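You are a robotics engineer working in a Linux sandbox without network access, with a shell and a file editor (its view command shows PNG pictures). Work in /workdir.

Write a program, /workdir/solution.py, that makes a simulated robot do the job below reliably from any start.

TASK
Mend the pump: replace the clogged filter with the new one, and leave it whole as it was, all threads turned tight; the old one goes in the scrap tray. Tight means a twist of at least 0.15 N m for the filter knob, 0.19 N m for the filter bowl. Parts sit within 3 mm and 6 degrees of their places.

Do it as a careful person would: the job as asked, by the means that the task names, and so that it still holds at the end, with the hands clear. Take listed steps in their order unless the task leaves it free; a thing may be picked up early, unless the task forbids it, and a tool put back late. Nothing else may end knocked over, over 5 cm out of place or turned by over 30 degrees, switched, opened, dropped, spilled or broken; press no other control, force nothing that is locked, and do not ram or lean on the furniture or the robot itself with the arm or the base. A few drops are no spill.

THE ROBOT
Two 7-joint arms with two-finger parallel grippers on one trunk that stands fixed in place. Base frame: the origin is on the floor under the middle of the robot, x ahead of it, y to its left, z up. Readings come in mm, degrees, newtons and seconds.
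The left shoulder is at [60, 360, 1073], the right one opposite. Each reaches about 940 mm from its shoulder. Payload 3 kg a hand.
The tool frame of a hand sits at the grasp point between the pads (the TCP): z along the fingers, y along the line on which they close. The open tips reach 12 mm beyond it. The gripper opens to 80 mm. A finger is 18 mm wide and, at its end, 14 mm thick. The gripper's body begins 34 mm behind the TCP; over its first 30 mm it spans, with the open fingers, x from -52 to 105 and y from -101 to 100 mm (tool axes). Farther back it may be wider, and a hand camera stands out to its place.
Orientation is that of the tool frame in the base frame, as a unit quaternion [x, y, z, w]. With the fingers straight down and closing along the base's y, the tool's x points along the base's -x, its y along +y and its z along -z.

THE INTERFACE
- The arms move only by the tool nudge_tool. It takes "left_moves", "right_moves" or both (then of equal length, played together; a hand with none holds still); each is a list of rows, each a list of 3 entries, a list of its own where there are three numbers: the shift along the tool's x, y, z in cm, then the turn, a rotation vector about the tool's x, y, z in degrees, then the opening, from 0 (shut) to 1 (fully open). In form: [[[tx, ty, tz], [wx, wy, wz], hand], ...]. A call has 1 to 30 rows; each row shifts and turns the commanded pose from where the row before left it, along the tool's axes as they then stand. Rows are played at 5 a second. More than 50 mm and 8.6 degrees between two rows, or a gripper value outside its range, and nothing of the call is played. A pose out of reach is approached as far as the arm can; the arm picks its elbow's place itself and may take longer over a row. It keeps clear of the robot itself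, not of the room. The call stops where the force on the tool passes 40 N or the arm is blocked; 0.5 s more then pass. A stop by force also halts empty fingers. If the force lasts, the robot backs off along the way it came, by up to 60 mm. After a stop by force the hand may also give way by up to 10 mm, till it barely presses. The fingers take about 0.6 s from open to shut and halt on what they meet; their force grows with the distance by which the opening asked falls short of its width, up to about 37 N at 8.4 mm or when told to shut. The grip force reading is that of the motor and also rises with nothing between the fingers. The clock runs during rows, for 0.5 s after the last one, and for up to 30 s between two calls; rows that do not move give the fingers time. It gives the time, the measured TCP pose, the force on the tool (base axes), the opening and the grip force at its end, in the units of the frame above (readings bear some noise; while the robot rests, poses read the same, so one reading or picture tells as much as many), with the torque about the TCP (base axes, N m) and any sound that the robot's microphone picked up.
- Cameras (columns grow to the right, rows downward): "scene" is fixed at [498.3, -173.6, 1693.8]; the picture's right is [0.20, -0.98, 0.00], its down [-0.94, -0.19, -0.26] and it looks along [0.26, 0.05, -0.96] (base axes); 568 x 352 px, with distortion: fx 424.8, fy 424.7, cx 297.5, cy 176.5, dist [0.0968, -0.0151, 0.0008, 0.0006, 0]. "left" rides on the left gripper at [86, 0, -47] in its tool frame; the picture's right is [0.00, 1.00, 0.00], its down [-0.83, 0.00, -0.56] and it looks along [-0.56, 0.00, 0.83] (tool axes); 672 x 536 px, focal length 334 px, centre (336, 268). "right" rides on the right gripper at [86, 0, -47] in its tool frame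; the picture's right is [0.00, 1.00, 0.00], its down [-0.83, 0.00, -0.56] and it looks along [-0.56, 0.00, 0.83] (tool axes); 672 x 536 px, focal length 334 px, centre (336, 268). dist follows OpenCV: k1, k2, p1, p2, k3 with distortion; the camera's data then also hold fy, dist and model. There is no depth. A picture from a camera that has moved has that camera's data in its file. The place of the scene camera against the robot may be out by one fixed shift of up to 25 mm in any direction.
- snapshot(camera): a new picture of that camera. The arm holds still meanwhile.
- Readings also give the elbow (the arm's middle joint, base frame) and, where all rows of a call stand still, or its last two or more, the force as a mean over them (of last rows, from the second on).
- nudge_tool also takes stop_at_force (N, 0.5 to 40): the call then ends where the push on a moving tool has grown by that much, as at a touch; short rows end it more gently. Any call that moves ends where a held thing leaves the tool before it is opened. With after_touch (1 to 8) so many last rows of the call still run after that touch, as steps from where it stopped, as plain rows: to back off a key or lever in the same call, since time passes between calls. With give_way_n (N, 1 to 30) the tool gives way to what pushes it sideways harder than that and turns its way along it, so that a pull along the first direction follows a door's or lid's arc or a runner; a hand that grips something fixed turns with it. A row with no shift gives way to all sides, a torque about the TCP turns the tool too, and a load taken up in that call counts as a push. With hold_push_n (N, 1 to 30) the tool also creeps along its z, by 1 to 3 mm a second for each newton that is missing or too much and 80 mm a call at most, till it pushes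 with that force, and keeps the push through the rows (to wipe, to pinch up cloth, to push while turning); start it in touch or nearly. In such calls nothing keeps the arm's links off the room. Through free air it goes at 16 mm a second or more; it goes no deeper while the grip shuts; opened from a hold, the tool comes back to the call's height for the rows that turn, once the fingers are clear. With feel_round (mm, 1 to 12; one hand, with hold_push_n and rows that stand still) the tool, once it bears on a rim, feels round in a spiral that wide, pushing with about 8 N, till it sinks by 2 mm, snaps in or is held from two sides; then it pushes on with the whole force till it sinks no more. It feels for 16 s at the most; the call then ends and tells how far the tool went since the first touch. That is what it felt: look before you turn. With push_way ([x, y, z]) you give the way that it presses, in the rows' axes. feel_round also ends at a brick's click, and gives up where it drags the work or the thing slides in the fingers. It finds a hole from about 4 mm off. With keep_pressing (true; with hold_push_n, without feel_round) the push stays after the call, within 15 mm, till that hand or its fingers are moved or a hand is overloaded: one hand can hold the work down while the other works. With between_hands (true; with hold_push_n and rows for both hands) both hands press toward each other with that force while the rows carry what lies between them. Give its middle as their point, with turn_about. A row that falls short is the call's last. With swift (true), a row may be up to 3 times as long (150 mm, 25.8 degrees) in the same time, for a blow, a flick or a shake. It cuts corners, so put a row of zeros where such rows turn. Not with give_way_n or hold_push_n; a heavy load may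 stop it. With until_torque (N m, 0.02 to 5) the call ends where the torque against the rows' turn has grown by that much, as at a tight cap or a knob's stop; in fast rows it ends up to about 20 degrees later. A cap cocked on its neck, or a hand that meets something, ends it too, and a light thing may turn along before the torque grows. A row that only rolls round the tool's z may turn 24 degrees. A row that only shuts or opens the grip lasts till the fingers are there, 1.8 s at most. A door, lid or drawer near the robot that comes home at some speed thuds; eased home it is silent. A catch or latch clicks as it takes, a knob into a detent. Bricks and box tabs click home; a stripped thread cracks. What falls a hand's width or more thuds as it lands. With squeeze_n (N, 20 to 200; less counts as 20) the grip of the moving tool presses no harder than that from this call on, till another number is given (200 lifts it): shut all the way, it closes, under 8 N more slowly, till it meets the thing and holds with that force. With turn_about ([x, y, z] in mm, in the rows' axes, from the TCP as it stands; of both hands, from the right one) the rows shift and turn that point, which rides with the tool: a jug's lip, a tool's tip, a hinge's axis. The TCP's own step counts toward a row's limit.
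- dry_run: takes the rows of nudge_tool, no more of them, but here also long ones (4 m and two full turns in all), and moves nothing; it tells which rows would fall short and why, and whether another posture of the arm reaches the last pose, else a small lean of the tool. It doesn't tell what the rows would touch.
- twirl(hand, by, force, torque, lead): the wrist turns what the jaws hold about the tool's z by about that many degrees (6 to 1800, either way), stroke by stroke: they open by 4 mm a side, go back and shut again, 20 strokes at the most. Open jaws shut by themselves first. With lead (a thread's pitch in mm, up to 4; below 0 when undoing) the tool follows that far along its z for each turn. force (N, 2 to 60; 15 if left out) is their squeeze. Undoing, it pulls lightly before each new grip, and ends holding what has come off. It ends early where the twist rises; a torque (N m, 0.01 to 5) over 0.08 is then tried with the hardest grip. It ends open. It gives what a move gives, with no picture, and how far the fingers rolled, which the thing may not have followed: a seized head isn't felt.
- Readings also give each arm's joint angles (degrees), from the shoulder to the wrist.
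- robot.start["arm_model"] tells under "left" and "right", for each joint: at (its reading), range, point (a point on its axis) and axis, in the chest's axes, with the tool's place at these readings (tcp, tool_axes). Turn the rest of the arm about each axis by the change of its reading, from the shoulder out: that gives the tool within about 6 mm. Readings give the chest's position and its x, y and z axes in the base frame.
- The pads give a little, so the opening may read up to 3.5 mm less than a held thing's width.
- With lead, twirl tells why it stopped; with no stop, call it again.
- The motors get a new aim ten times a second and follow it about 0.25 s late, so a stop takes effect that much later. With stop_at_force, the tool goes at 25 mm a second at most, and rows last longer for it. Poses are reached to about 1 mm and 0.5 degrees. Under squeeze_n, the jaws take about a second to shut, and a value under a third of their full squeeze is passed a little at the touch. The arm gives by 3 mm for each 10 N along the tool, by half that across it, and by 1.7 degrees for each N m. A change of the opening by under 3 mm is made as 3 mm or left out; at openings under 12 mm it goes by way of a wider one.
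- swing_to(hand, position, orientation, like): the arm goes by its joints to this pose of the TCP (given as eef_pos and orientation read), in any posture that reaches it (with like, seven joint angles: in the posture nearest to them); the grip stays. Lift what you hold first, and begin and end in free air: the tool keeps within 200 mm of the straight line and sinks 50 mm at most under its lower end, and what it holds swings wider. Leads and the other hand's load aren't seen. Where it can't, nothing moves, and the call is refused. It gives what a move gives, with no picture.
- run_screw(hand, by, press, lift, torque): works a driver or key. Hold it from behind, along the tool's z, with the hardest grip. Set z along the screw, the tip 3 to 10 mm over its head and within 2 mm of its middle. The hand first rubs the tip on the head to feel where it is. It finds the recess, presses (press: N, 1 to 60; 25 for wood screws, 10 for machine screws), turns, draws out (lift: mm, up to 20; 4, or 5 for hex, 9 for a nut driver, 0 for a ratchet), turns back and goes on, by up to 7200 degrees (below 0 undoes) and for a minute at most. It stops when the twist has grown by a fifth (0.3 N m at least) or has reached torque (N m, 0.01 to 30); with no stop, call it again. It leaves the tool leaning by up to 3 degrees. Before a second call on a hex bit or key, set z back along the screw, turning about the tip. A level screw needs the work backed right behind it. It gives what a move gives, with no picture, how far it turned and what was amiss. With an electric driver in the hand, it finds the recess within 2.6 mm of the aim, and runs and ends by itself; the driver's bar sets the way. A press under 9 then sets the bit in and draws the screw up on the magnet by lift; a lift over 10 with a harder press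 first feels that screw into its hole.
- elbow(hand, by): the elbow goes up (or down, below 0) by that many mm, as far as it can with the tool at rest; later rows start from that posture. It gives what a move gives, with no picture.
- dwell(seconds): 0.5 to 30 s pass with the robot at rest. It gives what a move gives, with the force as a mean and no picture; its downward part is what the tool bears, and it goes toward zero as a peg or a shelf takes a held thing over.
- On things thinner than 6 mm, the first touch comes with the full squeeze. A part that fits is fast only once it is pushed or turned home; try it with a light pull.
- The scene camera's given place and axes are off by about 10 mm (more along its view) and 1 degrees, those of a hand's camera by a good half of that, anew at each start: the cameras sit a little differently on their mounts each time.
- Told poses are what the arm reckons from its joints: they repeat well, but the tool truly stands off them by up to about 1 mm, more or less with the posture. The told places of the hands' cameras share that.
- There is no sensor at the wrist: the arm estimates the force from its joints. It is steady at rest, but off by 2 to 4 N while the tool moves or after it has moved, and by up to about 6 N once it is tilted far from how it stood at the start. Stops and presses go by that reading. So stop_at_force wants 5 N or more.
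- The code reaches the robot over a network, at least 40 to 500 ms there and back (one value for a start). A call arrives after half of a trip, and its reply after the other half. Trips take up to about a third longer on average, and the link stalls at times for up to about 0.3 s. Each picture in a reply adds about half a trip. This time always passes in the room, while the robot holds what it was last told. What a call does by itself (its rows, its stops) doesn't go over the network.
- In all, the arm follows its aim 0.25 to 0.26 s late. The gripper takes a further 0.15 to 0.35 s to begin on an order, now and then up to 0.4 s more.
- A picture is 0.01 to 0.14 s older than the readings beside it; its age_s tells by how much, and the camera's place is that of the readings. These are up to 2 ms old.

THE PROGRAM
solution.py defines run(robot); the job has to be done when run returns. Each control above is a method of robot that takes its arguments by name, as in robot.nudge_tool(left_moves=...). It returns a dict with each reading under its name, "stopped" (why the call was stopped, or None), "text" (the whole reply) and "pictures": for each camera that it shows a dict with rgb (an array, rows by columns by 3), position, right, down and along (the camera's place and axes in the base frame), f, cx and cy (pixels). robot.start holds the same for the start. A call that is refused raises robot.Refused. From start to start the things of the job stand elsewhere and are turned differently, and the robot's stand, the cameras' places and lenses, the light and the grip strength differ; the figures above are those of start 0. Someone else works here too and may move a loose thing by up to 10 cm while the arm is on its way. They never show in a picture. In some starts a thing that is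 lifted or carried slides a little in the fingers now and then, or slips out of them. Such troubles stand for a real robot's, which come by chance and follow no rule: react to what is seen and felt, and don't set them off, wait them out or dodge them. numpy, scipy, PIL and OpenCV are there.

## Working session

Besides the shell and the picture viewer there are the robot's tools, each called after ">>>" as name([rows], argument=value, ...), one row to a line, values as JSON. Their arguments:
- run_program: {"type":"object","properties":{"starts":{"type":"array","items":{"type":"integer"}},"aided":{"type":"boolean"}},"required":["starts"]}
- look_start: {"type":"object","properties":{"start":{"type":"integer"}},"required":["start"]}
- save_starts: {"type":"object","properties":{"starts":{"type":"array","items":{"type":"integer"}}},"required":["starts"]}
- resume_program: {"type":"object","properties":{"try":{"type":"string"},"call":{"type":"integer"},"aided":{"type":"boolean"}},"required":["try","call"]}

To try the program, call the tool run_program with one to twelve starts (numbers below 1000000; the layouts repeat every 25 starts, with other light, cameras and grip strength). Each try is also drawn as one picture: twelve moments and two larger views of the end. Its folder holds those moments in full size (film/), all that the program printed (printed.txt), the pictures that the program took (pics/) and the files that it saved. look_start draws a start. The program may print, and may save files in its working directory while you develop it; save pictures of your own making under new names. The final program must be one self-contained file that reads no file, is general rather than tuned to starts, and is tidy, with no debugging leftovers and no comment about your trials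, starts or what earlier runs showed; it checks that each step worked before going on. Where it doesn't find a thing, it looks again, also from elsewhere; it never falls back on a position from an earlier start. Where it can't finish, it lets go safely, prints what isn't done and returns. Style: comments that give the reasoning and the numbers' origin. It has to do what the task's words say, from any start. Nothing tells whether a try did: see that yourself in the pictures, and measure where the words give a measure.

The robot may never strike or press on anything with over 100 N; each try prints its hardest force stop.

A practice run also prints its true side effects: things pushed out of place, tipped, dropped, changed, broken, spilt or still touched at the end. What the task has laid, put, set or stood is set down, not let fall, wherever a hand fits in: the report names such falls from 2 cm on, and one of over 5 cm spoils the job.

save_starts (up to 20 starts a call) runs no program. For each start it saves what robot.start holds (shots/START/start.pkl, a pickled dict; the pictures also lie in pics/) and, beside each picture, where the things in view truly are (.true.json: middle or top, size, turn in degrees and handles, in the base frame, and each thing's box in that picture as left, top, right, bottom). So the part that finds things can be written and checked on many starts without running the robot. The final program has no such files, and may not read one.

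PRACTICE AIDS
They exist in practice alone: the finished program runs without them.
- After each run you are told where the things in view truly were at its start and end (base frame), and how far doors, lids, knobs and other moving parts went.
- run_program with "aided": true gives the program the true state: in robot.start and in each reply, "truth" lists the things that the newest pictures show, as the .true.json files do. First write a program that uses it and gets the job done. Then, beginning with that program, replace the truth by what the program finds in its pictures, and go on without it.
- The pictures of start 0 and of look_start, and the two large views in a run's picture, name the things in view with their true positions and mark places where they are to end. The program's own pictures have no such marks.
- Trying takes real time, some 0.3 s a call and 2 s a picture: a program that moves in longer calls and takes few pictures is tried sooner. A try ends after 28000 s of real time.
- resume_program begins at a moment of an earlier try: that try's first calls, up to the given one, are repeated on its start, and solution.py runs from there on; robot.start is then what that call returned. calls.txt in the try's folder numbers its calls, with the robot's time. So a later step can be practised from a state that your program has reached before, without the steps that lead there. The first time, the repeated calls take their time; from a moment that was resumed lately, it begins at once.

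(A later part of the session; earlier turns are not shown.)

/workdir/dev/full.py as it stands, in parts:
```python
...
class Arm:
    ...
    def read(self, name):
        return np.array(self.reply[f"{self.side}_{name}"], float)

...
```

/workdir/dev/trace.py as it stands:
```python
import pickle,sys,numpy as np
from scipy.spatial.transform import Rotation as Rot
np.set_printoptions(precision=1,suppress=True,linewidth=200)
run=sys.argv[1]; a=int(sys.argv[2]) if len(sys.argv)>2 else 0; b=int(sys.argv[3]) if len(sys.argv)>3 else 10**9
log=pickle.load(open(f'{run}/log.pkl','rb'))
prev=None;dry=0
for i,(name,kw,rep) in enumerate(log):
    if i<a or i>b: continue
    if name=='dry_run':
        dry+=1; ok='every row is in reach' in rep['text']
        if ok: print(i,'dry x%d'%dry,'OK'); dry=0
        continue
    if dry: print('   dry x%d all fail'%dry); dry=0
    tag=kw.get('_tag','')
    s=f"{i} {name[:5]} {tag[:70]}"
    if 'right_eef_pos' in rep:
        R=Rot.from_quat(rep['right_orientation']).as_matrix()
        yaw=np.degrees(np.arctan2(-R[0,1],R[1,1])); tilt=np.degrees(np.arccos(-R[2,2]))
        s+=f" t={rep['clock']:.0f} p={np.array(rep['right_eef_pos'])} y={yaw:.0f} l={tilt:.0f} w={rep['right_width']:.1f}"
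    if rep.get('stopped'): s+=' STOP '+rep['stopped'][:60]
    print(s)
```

View /workdir/runs/018_start0/film.png

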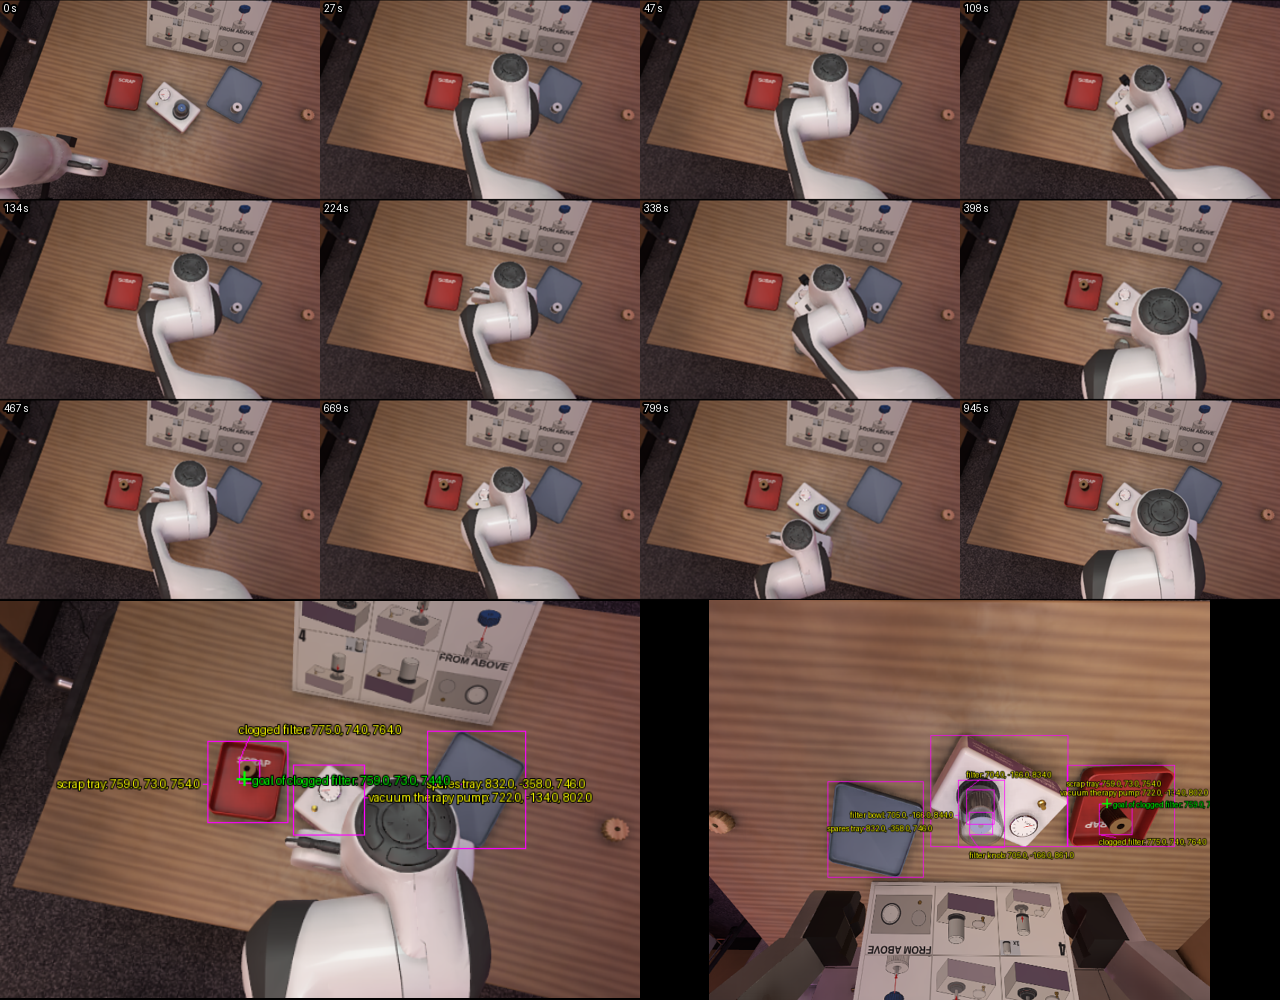

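```bash
cd /workdir; sed -i 's/tilt=np.degrees(np.arccos(-R\[2,2\]))/tilt=np.degrees(np.arccos(min(1,-R[2,2])))/' dev/trace.py; python3 - <<'EOF'
p='/workdir/dev/trace.py'; s=open(p).read()
s=s.replace("    if rep.get('stopped')","""    if 'right_wrist_force' in rep and '-f' in sys.argv: s+=f" F={np.array(rep['right_wrist_force'])} Tz={rep['right_torque'][2]}"
    if name=='snapshot':
        T={t['name']:t for t in rep.get('truth') or []}
        j=kw.get('_job') or {}
        s+=' foot=%s'%j.get('foot')
        for k,n in (('vacuum therapy pump','P'),('filter','N'),('filter knob','K'),('filter bowl','B'),('clogged filter','O')):
            if k in T: s+=' %s%s%s'%(n,[int(x) for x in T[k]['centre']],('y%d'%T[k]['yaw'] if n=='P' else '')+('t%d'%T[k]['tilt'] if T[k]['tilt'] else ''))
        s=s.replace(', ',',')
    if rep.get('stopped')""").replace("a=int(sys.argv[2]) if len(sys.argv)>2 else 0; b=int(sys.argv[3]) if len(sys.argv)>3 else 10**9","A=[x for x in sys.argv if x!='-f']; a=int(A[2]) if len(A)>2 else 0; b=int(A[3]) if len(A)>3 else 10**9")
open(p,'w').write(s)
EOF
python3 dev/trace.py runs/018_start0 90 400 -f | cut -c1-230 | sed 's/nudge //' | awk '!/go<(over|rise)/' | head -n 200
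```

```text
91 snaps visit_stem<find<scrap foot=[ 706.1 -164.1  739.9] P[723,-132,802]y-118 N[770,-367,764] K[609,-340,747] B[571,-120,777] O[706,-164,834]
93 snaps visit_stem<scrap foot=[ 706.2 -163.9  739.9] P[723,-132,802]y-118 N[770,-367,764] K[609,-340,747] B[571,-120,777] O[706,-164,834]
94 go<straddle<scrap t=366 p=[ 706.2 -164.   873.1] y=-0 l=0 w=52.8 F=[1.  0.4 1. ] Tz=0.03
95 feel<take<straddle<scrap t=369 p=[ 706.9 -163.9  844.2] y=-0 l=0 w=52.8 F=[-0.7 -0.8  1.6] Tz=-0.06
96 jaws<take<straddle<scrap t=371 p=[ 706.8 -164.1  843.8] y=-0 l=0 w=33.6 F=[-0.7 -0.9  1.6] Tz=-0.05
97 go<straddle<scrap t=372 p=[ 706.6 -163.2  843.8] y=-0 l=0 w=33.6 F=[-0.3 -1.3  0.9] Tz=-0.07
98 go<straddle<scrap t=373 p=[ 706.4 -164.   844. ] y=-0 l=0 w=33.6 F=[-0.2 -0.9  2.4] Tz=-0.08
99 go<straddle<scrap t=374 p=[ 706.1 -164.1  843.9] y=-0 l=0 w=33.6 F=[ 2.4 -0.8  2.3] Tz=-0.1
100 feel<draw_off<scrap t=375 p=[ 705.8 -163.8  854.6] y=-0 l=0 w=33.6 F=[ 0.8 -1.3 -1.7] Tz=-0.12
103 snaps find_tray<scrap foot=[ 706.3 -163.8  739.9] P[723,-132,802]y-118 N[770,-367,764] K[609,-340,747] B[571,-120,777] O[680,21,940]
106 dry x3 OK
108 go<set_down<scrap t=384 p=[771.3  71.7 798.1] y=32 l=10 w=33.6 F=[ 0.   1.3 -0.1] Tz=-0.1
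109 feel<set_down<scrap t=386 p=[770.7  72.1 776.1] y=32 l=10 w=33.6 F=[-0.4  0.5  1. ] Tz=0.06 STOP stopped in row 9 (right hand): the force on the tool changed
110 feel<set_down<scrap t=387 p=[771.  72. 778.] y=32 l=10 w=33.6 F=[-0.1  0.2 -0.4] Tz=0.07
111 feel<set_down<scrap t=388 p=[771.   71.3 776.1] y=32 l=10 w=33.6 F=[-0.7  0.6  0.3] Tz=0.03 STOP stopped in row 4 (right hand): the force on the tool changed
112 jaws<let_go<set_down<scrap t=390 p=[771.   71.2 776. ] y=32 l=10 w=51.4 F=[-0.8  0.8  0.4] Tz=0.02
113 go<set_down<scrap t=391 p=[764.7  67.7 815.4] y=32 l=10 w=51.4 F=[-0.3 -0.6  0.2] Tz=0.0
116 snaps find_tray<scrap foot=[ 706.3 -163.8  739.9] P[723,-132,802]y-118 N[770,-367,764] K[609,-340,747] B[571,-120,777] O[775,74,764]
118 snaps find<put_on foot=[ 706.3 -163.8  739.9] P[723,-132,802]y-118 N[770,-367,764] K[609,-340,747] B[571,-120,777] O[775,74,764]
119 dry x1 OK
121 go<pick_up<fetch<put_on t=404 p=[ 772.2 -369.7  820.5] y=0 l=1 w=57.7 F=[ 0.3 -0.1  2.3] Tz=0.03
122 go<pick_up<fetch<put_on t=405 p=[ 773.2 -369.2  821.7] y=0 l=0 w=57.7 F=[-0.5 -0.2  1. ] Tz=-0.02
123 snaps pick_up<fetch<put_on foot=[ 706.3 -163.8  739.9] P[723,-132,802]y-118 N[770,-367,764] K[609,-340,747] B[571,-120,777] O[775,74,764]
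124 go<pick_up<fetch<put_on t=406 p=[ 769.8 -367.1  813.9] y=-0 l=0 w=57.7 F=[ 0.5 -0.8  0.9] Tz=0.0
125 feel<take<pick_up<fetch<put_on t=409 p=[ 770.2 -367.3  773.9] y=-0 l=0 w=57.7 F=[ 0.4 -0.3  0.7] Tz=0.09
126 jaws<take<pick_up<fetch<put_on t=411 p=[ 770.4 -367.6  774.7] y=0 l=0 w=32.5 F=[0.  0.  0.4] Tz=0.08
129 go<lower_onto_stem<put_on t=417 p=[ 706.7 -162.8  912.3] y=-0 l=0 w=32.5 F=[ 1.1 -0.7 -0.2] Tz=0.08
130 go<lower_onto_stem<put_on t=418 p=[ 706.  -163.6  913.5] y=-0 l=0 w=32.5 F=[ 0.6 -0.3 -0.7] Tz=0.08
131 go<lower_onto_stem<put_on t=419 p=[ 706.5 -164.5  912.1] y=-0 l=0 w=32.5 F=[-0.2 -0.4 -0.3] Tz=0.08
132 snaps lower_onto_stem<put_on foot=[ 706.3 -163.8  739.9] P[723,-132,802]y-118 N[706,-164,901] K[609,-340,747] B[571,-120,777] O[775,74,764]
133 go<lower_onto_stem<put_on t=420 p=[ 706.4 -163.   907.4] y=0 l=1 w=32.5 F=[ 0.4 -1.6  0.4] Tz=0.05
134 go<lower_onto_stem<put_on t=422 p=[ 706.5 -164.3  906.8] y=-0 l=1 w=32.5 F=[ 0.4 -1.3  0.9] Tz=0.03
135 go<lower_onto_stem<put_on t=422 p=[ 706.  -164.1  906.6] y=0 l=1 w=32.5 F=[ 0.1 -1.8  1.2] Tz=-0.03
136 feel<lower_onto_stem<put_on t=427 p=[ 706.  -163.3  844.8] y=-0 l=0 w=32.5 F=[ 0.5 -0.1  0.5] Tz=0.01 STOP stopped in row 20 (right hand): the force on the tool change
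137 feel<lower_onto_stem<put_on t=428 p=[ 705.4 -163.5  846.4] y=-0 l=0 w=32.5 F=[ 1.1 -0.1 -1.1] Tz=0.04
138 feel<lower_onto_stem<put_on t=430 p=[ 705.8 -163.8  844.7] y=0 l=1 w=32.2 F=[0.9 0.2 0.4] Tz=0.09 STOP stopped in row 3 (right hand): the force on the tool changed
139 jaws<let_go<lower_onto_stem<put_on t=431 p=[ 705.8 -163.8  844.7] y=0 l=1 w=51.4 F=[0.8 0.2 0.2] Tz=0.09
142 snaps visit_stem<put_on foot=[ 705.9 -164.1  739.9] P[723,-132,802]y-118 N[705,-164,834] K[609,-340,747] B[571,-120,777] O[775,74,764]
144 snaps find<put_on foot=[ 706.1 -164.1  739.9] P[723,-132,802]y-118 N[705,-164,834] K[609,-340,747] B[571,-120,777] O[775,74,764]
145 dry x1 OK
146 go<pick_up<fetch<put_on t=440 p=[ 610.2 -341.3  805.2] y=-0 l=0 w=51.4 F=[-1.2 -1.1  1.1] Tz=-0.05
147 go<pick_up<fetch<put_on t=441 p=[ 609.4 -340.1  804.7] y=-0 l=0 w=51.4 F=[-1.1 -1.   0.9] Tz=0.01
148 snaps pick_up<fetch<put_on foot=[ 706.1 -164.1  739.9] P[723,-132,802]y-118 N[705,-164,834] K[662,-320,747] B[571,-120,777] O[775,74,764]
151 snaps find<pick_up<fetch<put_on foot=[ 706.1 -164.1  739.9] P[723,-132,802]y-118 N[705,-164,834] K[662,-320,747] B[571,-120,777] O[775,74,764]
152 dry x1 OK
154 go<pick_up<fetch<put_on t=450 p=[ 663.5 -320.8  806.2] y=45 l=0 w=51.4 F=[-1.  -0.5 -0.3] Tz=0.01
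155 go<pick_up<fetch<put_on t=451 p=[ 662.5 -321.   804.8] y=45 l=0 w=51.4 F=[-1.  -0.3  0.1] Tz=-0.05
156 snaps pick_up<fetch<put_on foot=[ 706.1 -164.1  739.9] P[723,-132,802]y-118 N[705,-164,834] K[662,-320,747] B[571,-120,777] O[775,74,764]
157 go<pick_up<fetch<put_on t=452 p=[ 662.6 -320.   795.6] y=45 l=0 w=51.4 F=[-1.  -0.8 -0.2] Tz=-0.06
158 go<pick_up<fetch<put_on t=453 p=[ 662.5 -320.9  794.2] y=45 l=0 w=51.4 F=[-0.9 -1.   0.2] Tz=-0.05
159 go<pick_up<fetch<put_on t=454 p=[ 663.3 -319.8  795.5] y=45 l=0 w=51.4 F=[-0.8 -1.8 -0.2] Tz=-0.02
160 feel<take<pick_up<fetch<put_on t=457 p=[ 662.  -320.6  754.3] y=45 l=0 w=51.4 F=[-0.8 -1.7  2.3] Tz=-0.04
161 jaws<take<pick_up<fetch<put_on t=459 p=[ 661.9 -320.5  754.4] y=45 l=0 w=26.2 F=[-0.8 -1.6  2.4] Tz=-0.04
164 go<lower_onto_stem<put_on t=465 p=[ 705.4 -164.   896.1] y=0 l=0 w=26.2 F=[0.2 1.4 0.2] Tz=0.02
165 snaps lower_onto_stem<put_on foot=[ 706.1 -164.1  739.9] P[723,-132,802]y-118 N[705,-164,834] K[706,-164,889] B[571,-120,777] O[775,74,764]
166 go<lower_onto_stem<put_on t=466 p=[ 704.  -163.4  890.8] y=-0 l=1 w=26.2 F=[-0.1  0.2  1. ] Tz=-0.04
167 go<lower_onto_stem<put_on t=467 p=[ 705.5 -164.4  890.4] y=0 l=1 w=26.2 F=[-0.1  0.   1.2] Tz=-0.09
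168 go<lower_onto_stem<put_on t=468 p=[ 705.2 -163.4  890.6] y=-0 l=2 w=26.2 F=[-0.5 -0.8  1. ] Tz=-0.1
169 feel<lower_onto_stem<put_on t=470 p=[ 705.3 -163.7  874.1] y=-0 l=1 w=26.2 F=[ 0.2 -0.3  2.3] Tz=0.04 STOP stopped in row 7 (right hand): the force on the tool changed
170 feel<lower_onto_stem<put_on t=472 p=[ 705.  -163.8  876.2] y=-0 l=1 w=26.2 F=[ 0.7 -0.3  0.8] Tz=-0.04
171 feel<lower_onto_stem<put_on t=473 p=[ 704.8 -163.7  874.3] y=-0 l=1 w=26.2 F=[0.2 0.1 1. ] Tz=0.01 STOP stopped in row 3 (right hand): the force on the tool changed
172 jaws<let_go<lower_onto_stem<put_on t=474 p=[ 704.8 -163.8  874.2] y=-0 l=1 w=45.1 F=[-0.4  0.4 -0.1] Tz=0.0
175 snaps visit_stem<screw_home<put_on foot=[ 705.9 -164.2  739.9] P[723,-132,802]y-118 N[705,-164,834] K[706,-164,867] B[571,-120,777] O[775,74,764]
176 go<straddle<screw_home<put_on t=479 p=[ 706.5 -164.2  894.9] y=0 l=0 w=45.1 F=[ 0.2 -1.7  2.1] Tz=-0.1
177 go<straddle<screw_home<put_on t=480 p=[ 706.3 -164.2  894.6] y=0 l=0 w=45.1 F=[-0.3 -1.   1.7] Tz=-0.11
178 feel<take<straddle<screw_home<put_on t=482 p=[ 706.5 -163.9  873.6] y=0 l=0 w=45.1 F=[ 0.3 -0.6  1.7] Tz=-0.08
179 jaws<take<straddle<screw_home<put_on t=483 p=[ 706.5 -164.   873.6] y=0 l=0 w=26.2 F=[ 0.4 -0.6  1.7] Tz=-0.09
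180 go<straddle<screw_home<put_on t=484 p=[ 706.3 -164.   874.8] y=1 l=0 w=26.2 F=[ 1.4 -0.1  1.5] Tz=-0.18
181 twirl twirl<screw_home<put_on t=548 p=[ 705.5 -164.   870.5] y=-110 l=1 w=41.3 F=[ 0.7 -2.1 -1.1] Tz=0.01
182 jaws<open_up<screw_home<put_on t=549 p=[ 705.5 -164.   870.6] y=-110 l=1 w=44.4 F=[ 0.7 -2.  -0.9] Tz=0.01
185 snaps visit_stem<screw_home<put_on foot=[ 706.3 -164.   739.9] P[722,-132,802]y-118 N[705,-164,834] K[705,-164,865] B[571,-120,777] O[775,74,764]
186 go<straddle<screw_home<put_on t=556 p=[ 705.9 -163.9  891.4] y=-0 l=0 w=47.2 F=[-0.7 -0.8  2.6] Tz=-0.06
187 feel<take<straddle<screw_home<put_on t=558 p=[ 705.8 -164.3  871.2] y=-0 l=0 w=47.2 F=[-0.5 -0.7  2.6] Tz=-0.02
188 jaws<take<straddle<screw_home<put_on t=560 p=[ 705.8 -164.2  871.4] y=-0 l=0 w=26.2 F=[-0.3 -0.5  2.7] Tz=-0.03
189 go<straddle<screw_home<put_on t=561 p=[ 705.8 -164.2  871.4] y=-0 l=0 w=26.2 F=[-0.3 -0.6  2.6] Tz=-0.02
190 twirl twirl<screw_home<put_on t=626 p=[ 705.5 -163.6  868.7] y=-110 l=0 w=41.3 F=[-1.3 -0.9 -0.9] Tz=-0.04
191 jaws<open_up<screw_home<put_on t=628 p=[ 705.5 -163.6  868.7] y=-110 l=0 w=45.1 F=[-1.2 -1.  -1. ] Tz=-0.05
194 snaps visit_stem<screw_home<put_on foot=[ 705.9 -164.2  739.9] P[722,-132,802]y-118 N[705,-164,834] K[705,-164,862] B[571,-120,777] O[775,74,764]
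195 go<straddle<screw_home<put_on t=635 p=[ 705.3 -163.2  889.1] y=0 l=0 w=45.1 F=[ 0.3 -1.   0.6] Tz=-0.07
196 go<straddle<screw_home<put_on t=636 p=[ 706.3 -164.8  889.2] y=0 l=1 w=45.1 F=[ 0.8 -1.   0.4] Tz=-0.03
197 go<straddle<screw_home<put_on t=637 p=[ 706.1 -163.6  888. ] y=0 l=0 w=45.1 F=[ 0.5 -1.4  1.1] Tz=-0.06
198 feel<take<straddle<screw_home<put_on t=639 p=[ 704.8 -164.4  868.6] y=0 l=0 w=45.1 F=[-0.1 -1.8  1.5] Tz=-0.04
199 jaws<take<straddle<screw_home<put_on t=641 p=[ 704.6 -164.3  868.8] y=0 l=1 w=26.2 F=[-1.1  1.5  0.1] Tz=-0.03
200 go<straddle<screw_home<put_on t=642 p=[ 704.6 -164.3  868.8] y=0 l=0 w=26.2 F=[-5.2  0.2  0.7] Tz=-0.05
201 go<straddle<screw_home<put_on t=643 p=[ 704.9 -164.4  868.9] y=1 l=0 w=25.9 F=[-8.  -0.7  0.8] Tz=-0.03
202 go<straddle<screw_home<put_on t=644 p=[ 705.2 -164.6  869. ] y=0 l=0 w=26.2 F=[-10.4  -2.1   2.4] Tz=0.02
203 twirl twirl<screw_home<put_on t=669 p=[ 705.3 -164.8  868.4] y=61 l=0 w=41.3 F=[ 0.5 -0.4 -1.1] Tz=-0.01 STOP the twist at the wrist rose to the torque asked for
204 jaws<open_up<screw_home<put_on t=671 p=[ 705.3 -164.8  868.3] y=61 l=0 w=45.1 F=[ 0.6 -0.3 -1.1] Tz=-0.01
207 jaws<feel_top<screw_home<put_on t=677 p=[ 705.7 -164.6  929.9] y=-0 l=0 w=0.0 F=[-0.3 -1.1  0.8] Tz=0.07
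208 go<feel_top<screw_home<put_on t=678 p=[ 705.3 -164.6  891.1] y=0 l=0 w=0.0 F=[ 0.  -1.5  0.5] Tz=-0.01
209 feel<feel_top<screw_home<put_on t=680 p=[ 705.3 -164.4  880.9] y=0 l=0 w=0.0 F=[-0.5 -0.9  1.5] Tz=-0.01 STOP stopped in row 6 (right hand): the force on the tool changed
210 feel<feel_top<screw_home<put_on t=681 p=[ 705.2 -164.7  882.9] y=0 l=0 w=0.0 F=[-0.2 -1.   0.8] Tz=-0.01
211 feel<feel_top<screw_home<put_on t=682 p=[ 705.2 -164.4  880.8] y=0 l=0 w=0.0 F=[ 0.1 -0.6  1.5] Tz=-0.03 STOP stopped in row 3 (right hand): the force on the tool changed
212 go<feel_top<screw_home<put_on t=684 p=[ 705.5 -164.4  896.2] y=0 l=0 w=79.8 F=[ 1.1 -1.  -1.6] Tz=0.0
215 snaps visit_stem<tighten<put_on foot=[ 705.8 -164.3  739.9] P[722,-133,802]y-118 N[705,-164,834] K[706,-164,861] B[571,-120,777] O[775,74,764]
216 go<straddle<tighten<put_on t=691 p=[ 706.4 -165.4  888.4] y=120 l=0 w=46.9 F=[ 0.  -1.5 -0.1] Tz=0.03
217 go<straddle<tighten<put_on t=692 p=[ 706.2 -164.6  888.6] y=120 l=0 w=46.9 F=[-0.3 -1.9 -0.3] Tz=0.04
218 feel<take<straddle<tighten<put_on t=694 p=[ 706.2 -164.9  868.4] y=120 l=0 w=46.9 F=[0.4 0.8 0.8] Tz=0.08
219 jaws<take<straddle<tighten<put_on t=696 p=[ 706.  -165.1  868.6] y=120 l=0 w=26.9 F=[-2.5 -0.8  2.3] Tz=0.05
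220 go<straddle<tighten<put_on t=697 p=[ 705.9 -165.1  868.6] y=120 l=0 w=26.9 F=[ 0.8 -0.1  2.9] Tz=-0.06
221 roll<tighten<put_on t=698 p=[ 705.9 -165.2  868.4] y=115 l=0 w=26.6 F=[-0.4  0.8  4.2] Tz=0.19
222 roll<tighten<put_on t=699 p=[ 705.7 -164.8  868.4] y=109 l=0 w=26.2 F=[ 0.5 -0.3  1.1] Tz=0.17
223 roll<tighten<put_on t=700 p=[ 705.7 -165.   868.4] y=103 l=0 w=25.9 F=[0.4 0.6 1. ] Tz=0.21
224 roll<tighten<put_on t=702 p=[ 705.7 -164.9  868.4] y=97 l=0 w=25.9 F=[-0.8 -0.8  1. ] Tz=0.36
225 roll<tighten<put_on t=703 p=[ 705.6 -164.6  868.3] y=91 l=0 w=25.9 F=[-1.1 -1.9  1.2] Tz=0.42
226 jaws<open_up<tighten<put_on t=704 p=[ 705.6 -164.6  868.3] y=91 l=0 w=45.1 F=[-0.5 -1.2  0.4] Tz=-0.05
229 snaps visit_stem<put_on foot=[ 706.1 -164.9  739.9] P[722,-133,802]y-118 N[705,-164,834] K[706,-164,861] B[571,-120,777] O[775,74,764]
231 snaps find<put_on foot=[ 705.9 -165.   739.9] P[722,-133,802]y-118 N[705,-164,834] K[706,-164,861] B[571,-120,777] O[775,74,764]
232 dry x1 OK
233 go<pick_up<fetch<put_on t=715 p=[ 570.2 -120.7  848.2] y=0 l=0 w=79.1 F=[ 0.3 -0.5  0.3] Tz=0.04
234 snaps pick_up<fetch<put_on foot=[ 705.9 -165.   739.9] P[722,-133,802]y-118 N[705,-164,834] K[706,-164,861] B[571,-120,777] O[775,74,764]
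235 go<pick_up<fetch<put_on t=716 p=[ 571.3 -120.4  838.4] y=0 l=0 w=79.1 F=[ 0.  -0.8 -0.1] Tz=0.13
236 feel<take<pick_up<fetch<put_on t=719 p=[ 571.4 -120.4  797.5] y=0 l=1 w=79.1 F=[0.2 0.1 1.7] Tz=0.08
237 jaws<take<pick_up<fetch<put_on t=721 p=[ 571.4 -120.4  797.4] y=0 l=1 w=54.6 F=[-0.1  0.   1.4] Tz=0.1
240 go<lower_onto_stem<put_on t=726 p=[ 706.4 -164.   937.9] y=0 l=0 w=54.6 F=[ 0.2 -0.5 -0.6] Tz=0.04
241 go<lower_onto_stem<put_on t=727 p=[ 706.4 -164.9  939. ] y=0 l=0 w=54.6 F=[ 1.  -0.5 -0.4] Tz=0.01
242 snaps lower_onto_stem<put_on foot=[ 705.9 -165.   739.9] P[722,-133,802]y-118 N[705,-164,834] K[706,-164,861] B[706,-165,919] O[775,74,764]
243 go<lower_onto_stem<put_on t=729 p=[ 705.7 -164.2  933.4] y=-0 l=0 w=54.6 F=[ 0.4 -1.9  0.7] Tz=-0.01
244 go<lower_onto_stem<put_on t=730 p=[ 706.1 -165.6  933.6] y=0 l=0 w=54.6 F=[ 0.2 -0.9  0. ] Tz=0.02
245 go<lower_onto_stem<put_on t=731 p=[ 706.4 -163.8  933.5] y=0 l=0 w=54.6 F=[ 0.1 -1.2 -0.4] Tz=-0.04
246 feel<lower_onto_stem<put_on t=736 p=[ 706.3 -164.5  871.3] y=0 l=0 w=54.6 F=[-2.1  0.7  1.6] Tz=0.02 STOP stopped in row 20 (right hand): the force on the tool change
247 feel<lower_onto_stem<put_on t=737 p=[ 706.3 -164.5  871.3] y=0 l=0 w=54.6 F=[-0.8 -1.4 -2.1] Tz=0.04
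248 feel<lower_onto_stem<put_on t=738 p=[ 706.6 -163.5  872.7] y=0 l=0 w=54.2 F=[-1.3  0.   1.6] Tz=-0.05 STOP stopped in row 3 (right hand): the force on the tool changed
249 feel<lower_onto_stem<put_on t=739 p=[ 706.6 -163.7  874.7] y=0 l=0 w=54.2 F=[-1.4  0.2 -0.1] Tz=-0.14
250 feel<lower_onto_stem<put_on t=741 p=[ 706.5 -164.   872.9] y=0 l=0 w=54.2 F=[-0.7 -0.5  1.2] Tz=-0.11 STOP stopped in row 3 (right hand): the force on the tool changed
251 lower_onto_stem<put_on t=758 p=[ 705.9 -164.7  872.7] y=-0 l=1 w=54.2 F=[8.4 3.3 5.4] Tz=0.06
252 lower_onto_stem<put_on t=775 p=[ 708.7 -165.8  872.6] y=-0 l=3 w=54.2 F=[-0.9 11.4  7.2] Tz=0.04
253 feel<draw_off<lower_onto_stem<put_on t=776 p=[ 708.5 -166.1  872.6] y=-0 l=3 w=54.2 F=[-1.9 -2.1  0.2] Tz=0.04 STOP stopped in row 2 (right hand): the force on the tool changed
254 feel<draw_off<lower_onto_stem<put_on t=777 p=[ 708.5 -166.   872.5] y=-0 l=3 w=54.2 F=[-2.6 -3.1  3. ] Tz=0.03
255 feel<draw_off<lower_onto_stem<put_on t=780 p=[ 708.3 -164.9  883.8] y=-0 l=3 w=54.2 F=[-0.4 -1.1 -0.9] Tz=-0.05
257 dwell recover t=784 p=[ 709.4 -164.5  939.3] y=0 l=2 w=54.2 F=[ 0.1  0.  -0.3] Tz=0.03
258 feel<draw_off<recover t=786 p=[ 709.5 -164.5  951.6] y=0 l=2 w=54.2 F=[ 0.7  0.7 -1.9] Tz=0.03
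259 dry x1 OK
261 go<set_down<park<recover t=790 p=[ 570.7 -119.6  820.6] y=-0 l=0 w=54.2 F=[-0.9  0.1  0.8] Tz=-0.04
262 feel<set_down<park<recover t=792 p=[ 570.6 -119.7  800.2] y=-0 l=0 w=53.9 F=[ 0.2 -1.3  1.2] Tz=0.02 STOP stopped in row 8 (right hand): the force on the tool changed
263 feel<set_down<park<recover t=793 p=[ 570.6 -119.9  802.2] y=-0 l=0 w=53.9 F=[-0.1 -1.4 -1.8] Tz=-0.03
264 feel<set_down<park<recover t=795 p=[ 570.9 -119.9  800.3] y=-0 l=1 w=53.9 F=[-0.4 -0.9 -0.8] Tz=-0.05 STOP stopped in row 3 (right hand): the force on the tool changed
265 jaws<let_go<set_down<park<recover t=796 p=[ 570.9 -119.8  800.2] y=-0 l=1 w=73.1 F=[-0.4 -0.6 -1. ] Tz=-0.05
266 go<set_down<park<recover t=798 p=[ 570.  -120.4  840. ] y=0 l=0 w=73.1 F=[ 0.9 -0.8  0.7] Tz=-0.05
267 jaws<recover t=799 p=[ 570.2 -120.3  840.1] y=0 l=0 w=80.1 F=[ 1.4 -1.3  1. ] Tz=-0.03
270 snaps find<put_on foot=[ 706.  -164.7  739.9] P[722,-134,802]y-117 N[705,-166,834] K[705,-166,861] B[569,-119,777] O[775,74,764]
271 dry x1 OK
272 go<pick_up<fetch<put_on t=805 p=[ 569.8 -120.3  849.2] y=-0 l=0 w=80.1 F=[ 1.4 -0.7  0.9] Tz=0.04
273 snaps pick_up<fetch<put_on foot=[ 706.  -164.7  739.9] P[722,-134,802]y-117 N[705,-166,834] K[705,-166,861] B[569,-119,777] O[775,74,764]
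274 go<pick_up<fetch<put_on t=807 p=[ 569.1 -119.5  837.6] y=-0 l=0 w=80.1 F=[1.5 0.2 1.9] Tz=0.02
275 go<pick_up<fetch<put_on t=808 p=[ 569.8 -120.2  837.5] y=-0 l=0 w=80.1 F=[1.  0.4 1.4] Tz=-0.06
276 feel<take<pick_up<fetch<put_on t=811 p=[ 569.6 -119.9  798.3] y=0 l=0 w=80.1 F=[-0.4 -1.3  2.3] Tz=0.11
277 jaws<take<pick_up<fetch<put_on t=813 p=[ 569.6 -120.2  798.3] y=0 l=1 w=53.9 F=[ 0.1 -1.2  1. ] Tz=0.08
280 go<lower_onto_stem<put_on t=818 p=[ 705.7 -164.6  939.7] y=0 l=0 w=53.9 F=[-0.5 -1.  -0.7] Tz=0.03
281 snaps lower_onto_stem<put_on foot=[ 706.  -164.7  739.9] P[722,-134,802]y-117 N[705,-166,834] K[705,-166,861] B[706,-164,919] O[775,74,764]
282 go<lower_onto_stem<put_on t=820 p=[ 705.2 -166.3  934.7] y=0 l=1 w=53.9 F=[-0.5 -0.5  0.7] Tz=-0.05
283 feel<lower_onto_stem<put_on t=825 p=[ 705.3 -165.9  870.5] y=0 l=1 w=53.9 F=[ 0.3 -0.7  2.5] Tz=0.08 STOP stopped in row 21 (right hand): the force on the tool change
284 feel<lower_onto_stem<put_on t=826 p=[ 704.7 -166.2  872.7] y=0 l=1 w=53.9 F=[-0.2 -1.   0.9] Tz=0.09
285 feel<lower_onto_stem<put_on t=827 p=[ 704.7 -166.3  871.1] y=0 l=1 w=53.9 F=[ 0.9 -1.2  1.6] Tz=0.09 STOP stopped in row 3 (right hand): the force on the tool changed
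286 jaws<let_go<lower_onto_stem<put_on t=828 p=[ 704.7 -166.2  871. ] y=0 l=1 w=72.8 F=[ 0.9 -1.1  1.6] Tz=0.08
289 snaps visit_stem<screw_home<put_on foot=[ 705.5 -166.4  739.9] P[722,-134,802]y-117 N[705,-166,834] K[705,-166,861] B[705,-166,850] O[775,74,764]
290 go<straddle<screw_home<put_on t=833 p=[ 705.5 -166.9  906.7] y=-0 l=0 w=72.8 F=[-1.3 -0.9  1.4] Tz=-0.06
291 go<straddle<screw_home<put_on t=834 p=[ 705.3 -166.2  907.1] y=-0 l=0 w=72.8 F=[-1.5 -1.3  0.9] Tz=-0.09
292 feel<take<straddle<screw_home<put_on t=837 p=[ 705.4 -166.   870.1] y=-0 l=0 w=72.8 F=[ 0.2 -1.7  1. ] Tz=-0.08
293 jaws<take<straddle<screw_home<put_on t=839 p=[ 705.4 -165.9  870.2] y=-0 l=0 w=53.9 F=[ 0.2 -1.6  0.8] Tz=-0.07
294 go<straddle<screw_home<put_on t=840 p=[ 705.2 -166.   870.3] y=-0 l=0 w=53.9 F=[-0.3 -1.9  3.1] Tz=-0.1
295 go<straddle<screw_home<put_on t=841 p=[ 705.5 -165.9  870.2] y=-0 l=0 w=53.9 F=[-0.1 -1.9  3.2] Tz=-0.1
296 go<straddle<screw_home<put_on t=842 p=[ 705.5 -165.9  870.3] y=-0 l=0 w=53.9 F=[-1.2 -1.   5.6] Tz=-0.1
297 twirl twirl<screw_home<put_on t=901 p=[ 705.2 -165.5  864.3] y=54 l=1 w=68.9 F=[-0.8 -1.3 -0.2] Tz=0.06 STOP the twist at the wrist rose to the torque asked for
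298 jaws<open_up<screw_home<put_on t=903 p=[ 705.2 -165.5  864.3] y=54 l=1 w=72.8 F=[-0.9 -1.3 -0.3] Tz=0.06
301 jaws<feel_top<screw_home<put_on t=908 p=[ 705.3 -165.6  930.7] y=-0 l=0 w=0.0 F=[ 0.2 -0.6  0.5] Tz=0.13
302 go<feel_top<screw_home<put_on t=909 p=[ 705.7 -166.8  902.7] y=-0 l=0 w=0.0 F=[-0.4 -1.   0.6] Tz=0.0
303 feel<feel_top<screw_home<put_on t=911 p=[ 705.3 -166.7  893.4] y=-0 l=0 w=0.0 F=[-0.4 -0.3  1.2] Tz=0.0 STOP stopped in row 5 (right hand): the force on the tool changed
304 feel<feel_top<screw_home<put_on t=912 p=[ 705.3 -166.7  895.6] y=-0 l=0 w=0.0 F=[-1.1 -0.1 -1.1] Tz=-0.05
305 feel<feel_top<screw_home<put_on t=914 p=[ 705.3 -166.6  893.2] y=-0 l=0 w=0.0 F=[-1.2 -1.2  0.4] Tz=-0.04 STOP stopped in row 3 (right hand): the force on the tool changed
306 go<feel_top<screw_home<put_on t=915 p=[ 705.4 -166.9  908.1] y=-0 l=0 w=80.1 F=[ 0.  -1.8 -2.2] Tz=0.08
309 snaps visit_stem<tighten<put_on foot=[ 705.4 -166.2  739.9] P[721,-134,802]y-118 N[704,-166,834] K[705,-166,861] B[705,-166,844] O[775,74,764]
310 go<straddle<tighten<put_on t=922 p=[ 705.2 -165.8  901.8] y=120 l=0 w=74.9 F=[-0.7  1.   1.6] Tz=-0.13
311 go<straddle<tighten<put_on t=923 p=[ 705.3 -166.3  900.8] y=121 l=0 w=74.9 F=[-0.5  0.9  2. ] Tz=-0.08
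312 go<straddle<tighten<put_on t=924 p=[ 705.4 -165.6  901.8] y=120 l=0 w=74.9 F=[-0.5 -0.6  0.6] Tz=-0.01
313 feel<take<straddle<tighten<put_on t=927 p=[ 705.4 -165.9  863.2] y=120 l=0 w=74.9 F=[-0.1 -0.6  1.4] Tz=0.01
314 jaws<take<straddle<tighten<put_on t=929 p=[ 704.6 -166.4  863.1] y=120 l=0 w=54.9 F=[ 0.5 -0.2  0.5] Tz=0.02
315 go<straddle<tighten<put_on t=930 p=[ 704.7 -166.3  863.1] y=120 l=0 w=54.9 F=[-3.1 -2.6  1.3] Tz=-0.22
316 go<straddle<tighten<put_on t=931 p=[ 704.6 -166.4  863.1] y=120 l=0 w=54.9 F=[-1.4 -2.  -0.9] Tz=-0.23
317 go<straddle<tighten<put_on t=932 p=[ 704.7 -166.3  863.1] y=121 l=0 w=54.9 F=[-4.3 -2.8 -1.5] Tz=-0.25
318 roll<tighten<put_on t=934 p=[ 704.7 -166.3  863.1] y=119 l=0 w=54.9 F=[-4.8 -4.3 -0.3] Tz=0.23
319 roll<tighten<put_on t=934 p=[ 704.7 -166.3  863.1] y=117 l=0 w=54.9 F=[-4.9 -5.3 -0.8] Tz=0.35
320 roll<tighten<put_on t=935 p=[ 704.6 -166.3  863.1] y=114 l=0 w=54.9 F=[-4.6 -6.1 -1. ] Tz=0.41
321 jaws<open_up<tighten<put_on t=937 p=[ 704.6 -166.3  863.1] y=114 l=0 w=72.8 F=[ 0.  -1.5  1.2] Tz=0.08
324 snaps visit_stem<put_on foot=[ 705.1 -166.   739.9] P[722,-134,802]y-118 N[704,-166,834] K[705,-166,861] B[705,-166,844] O[775,74,764]
```

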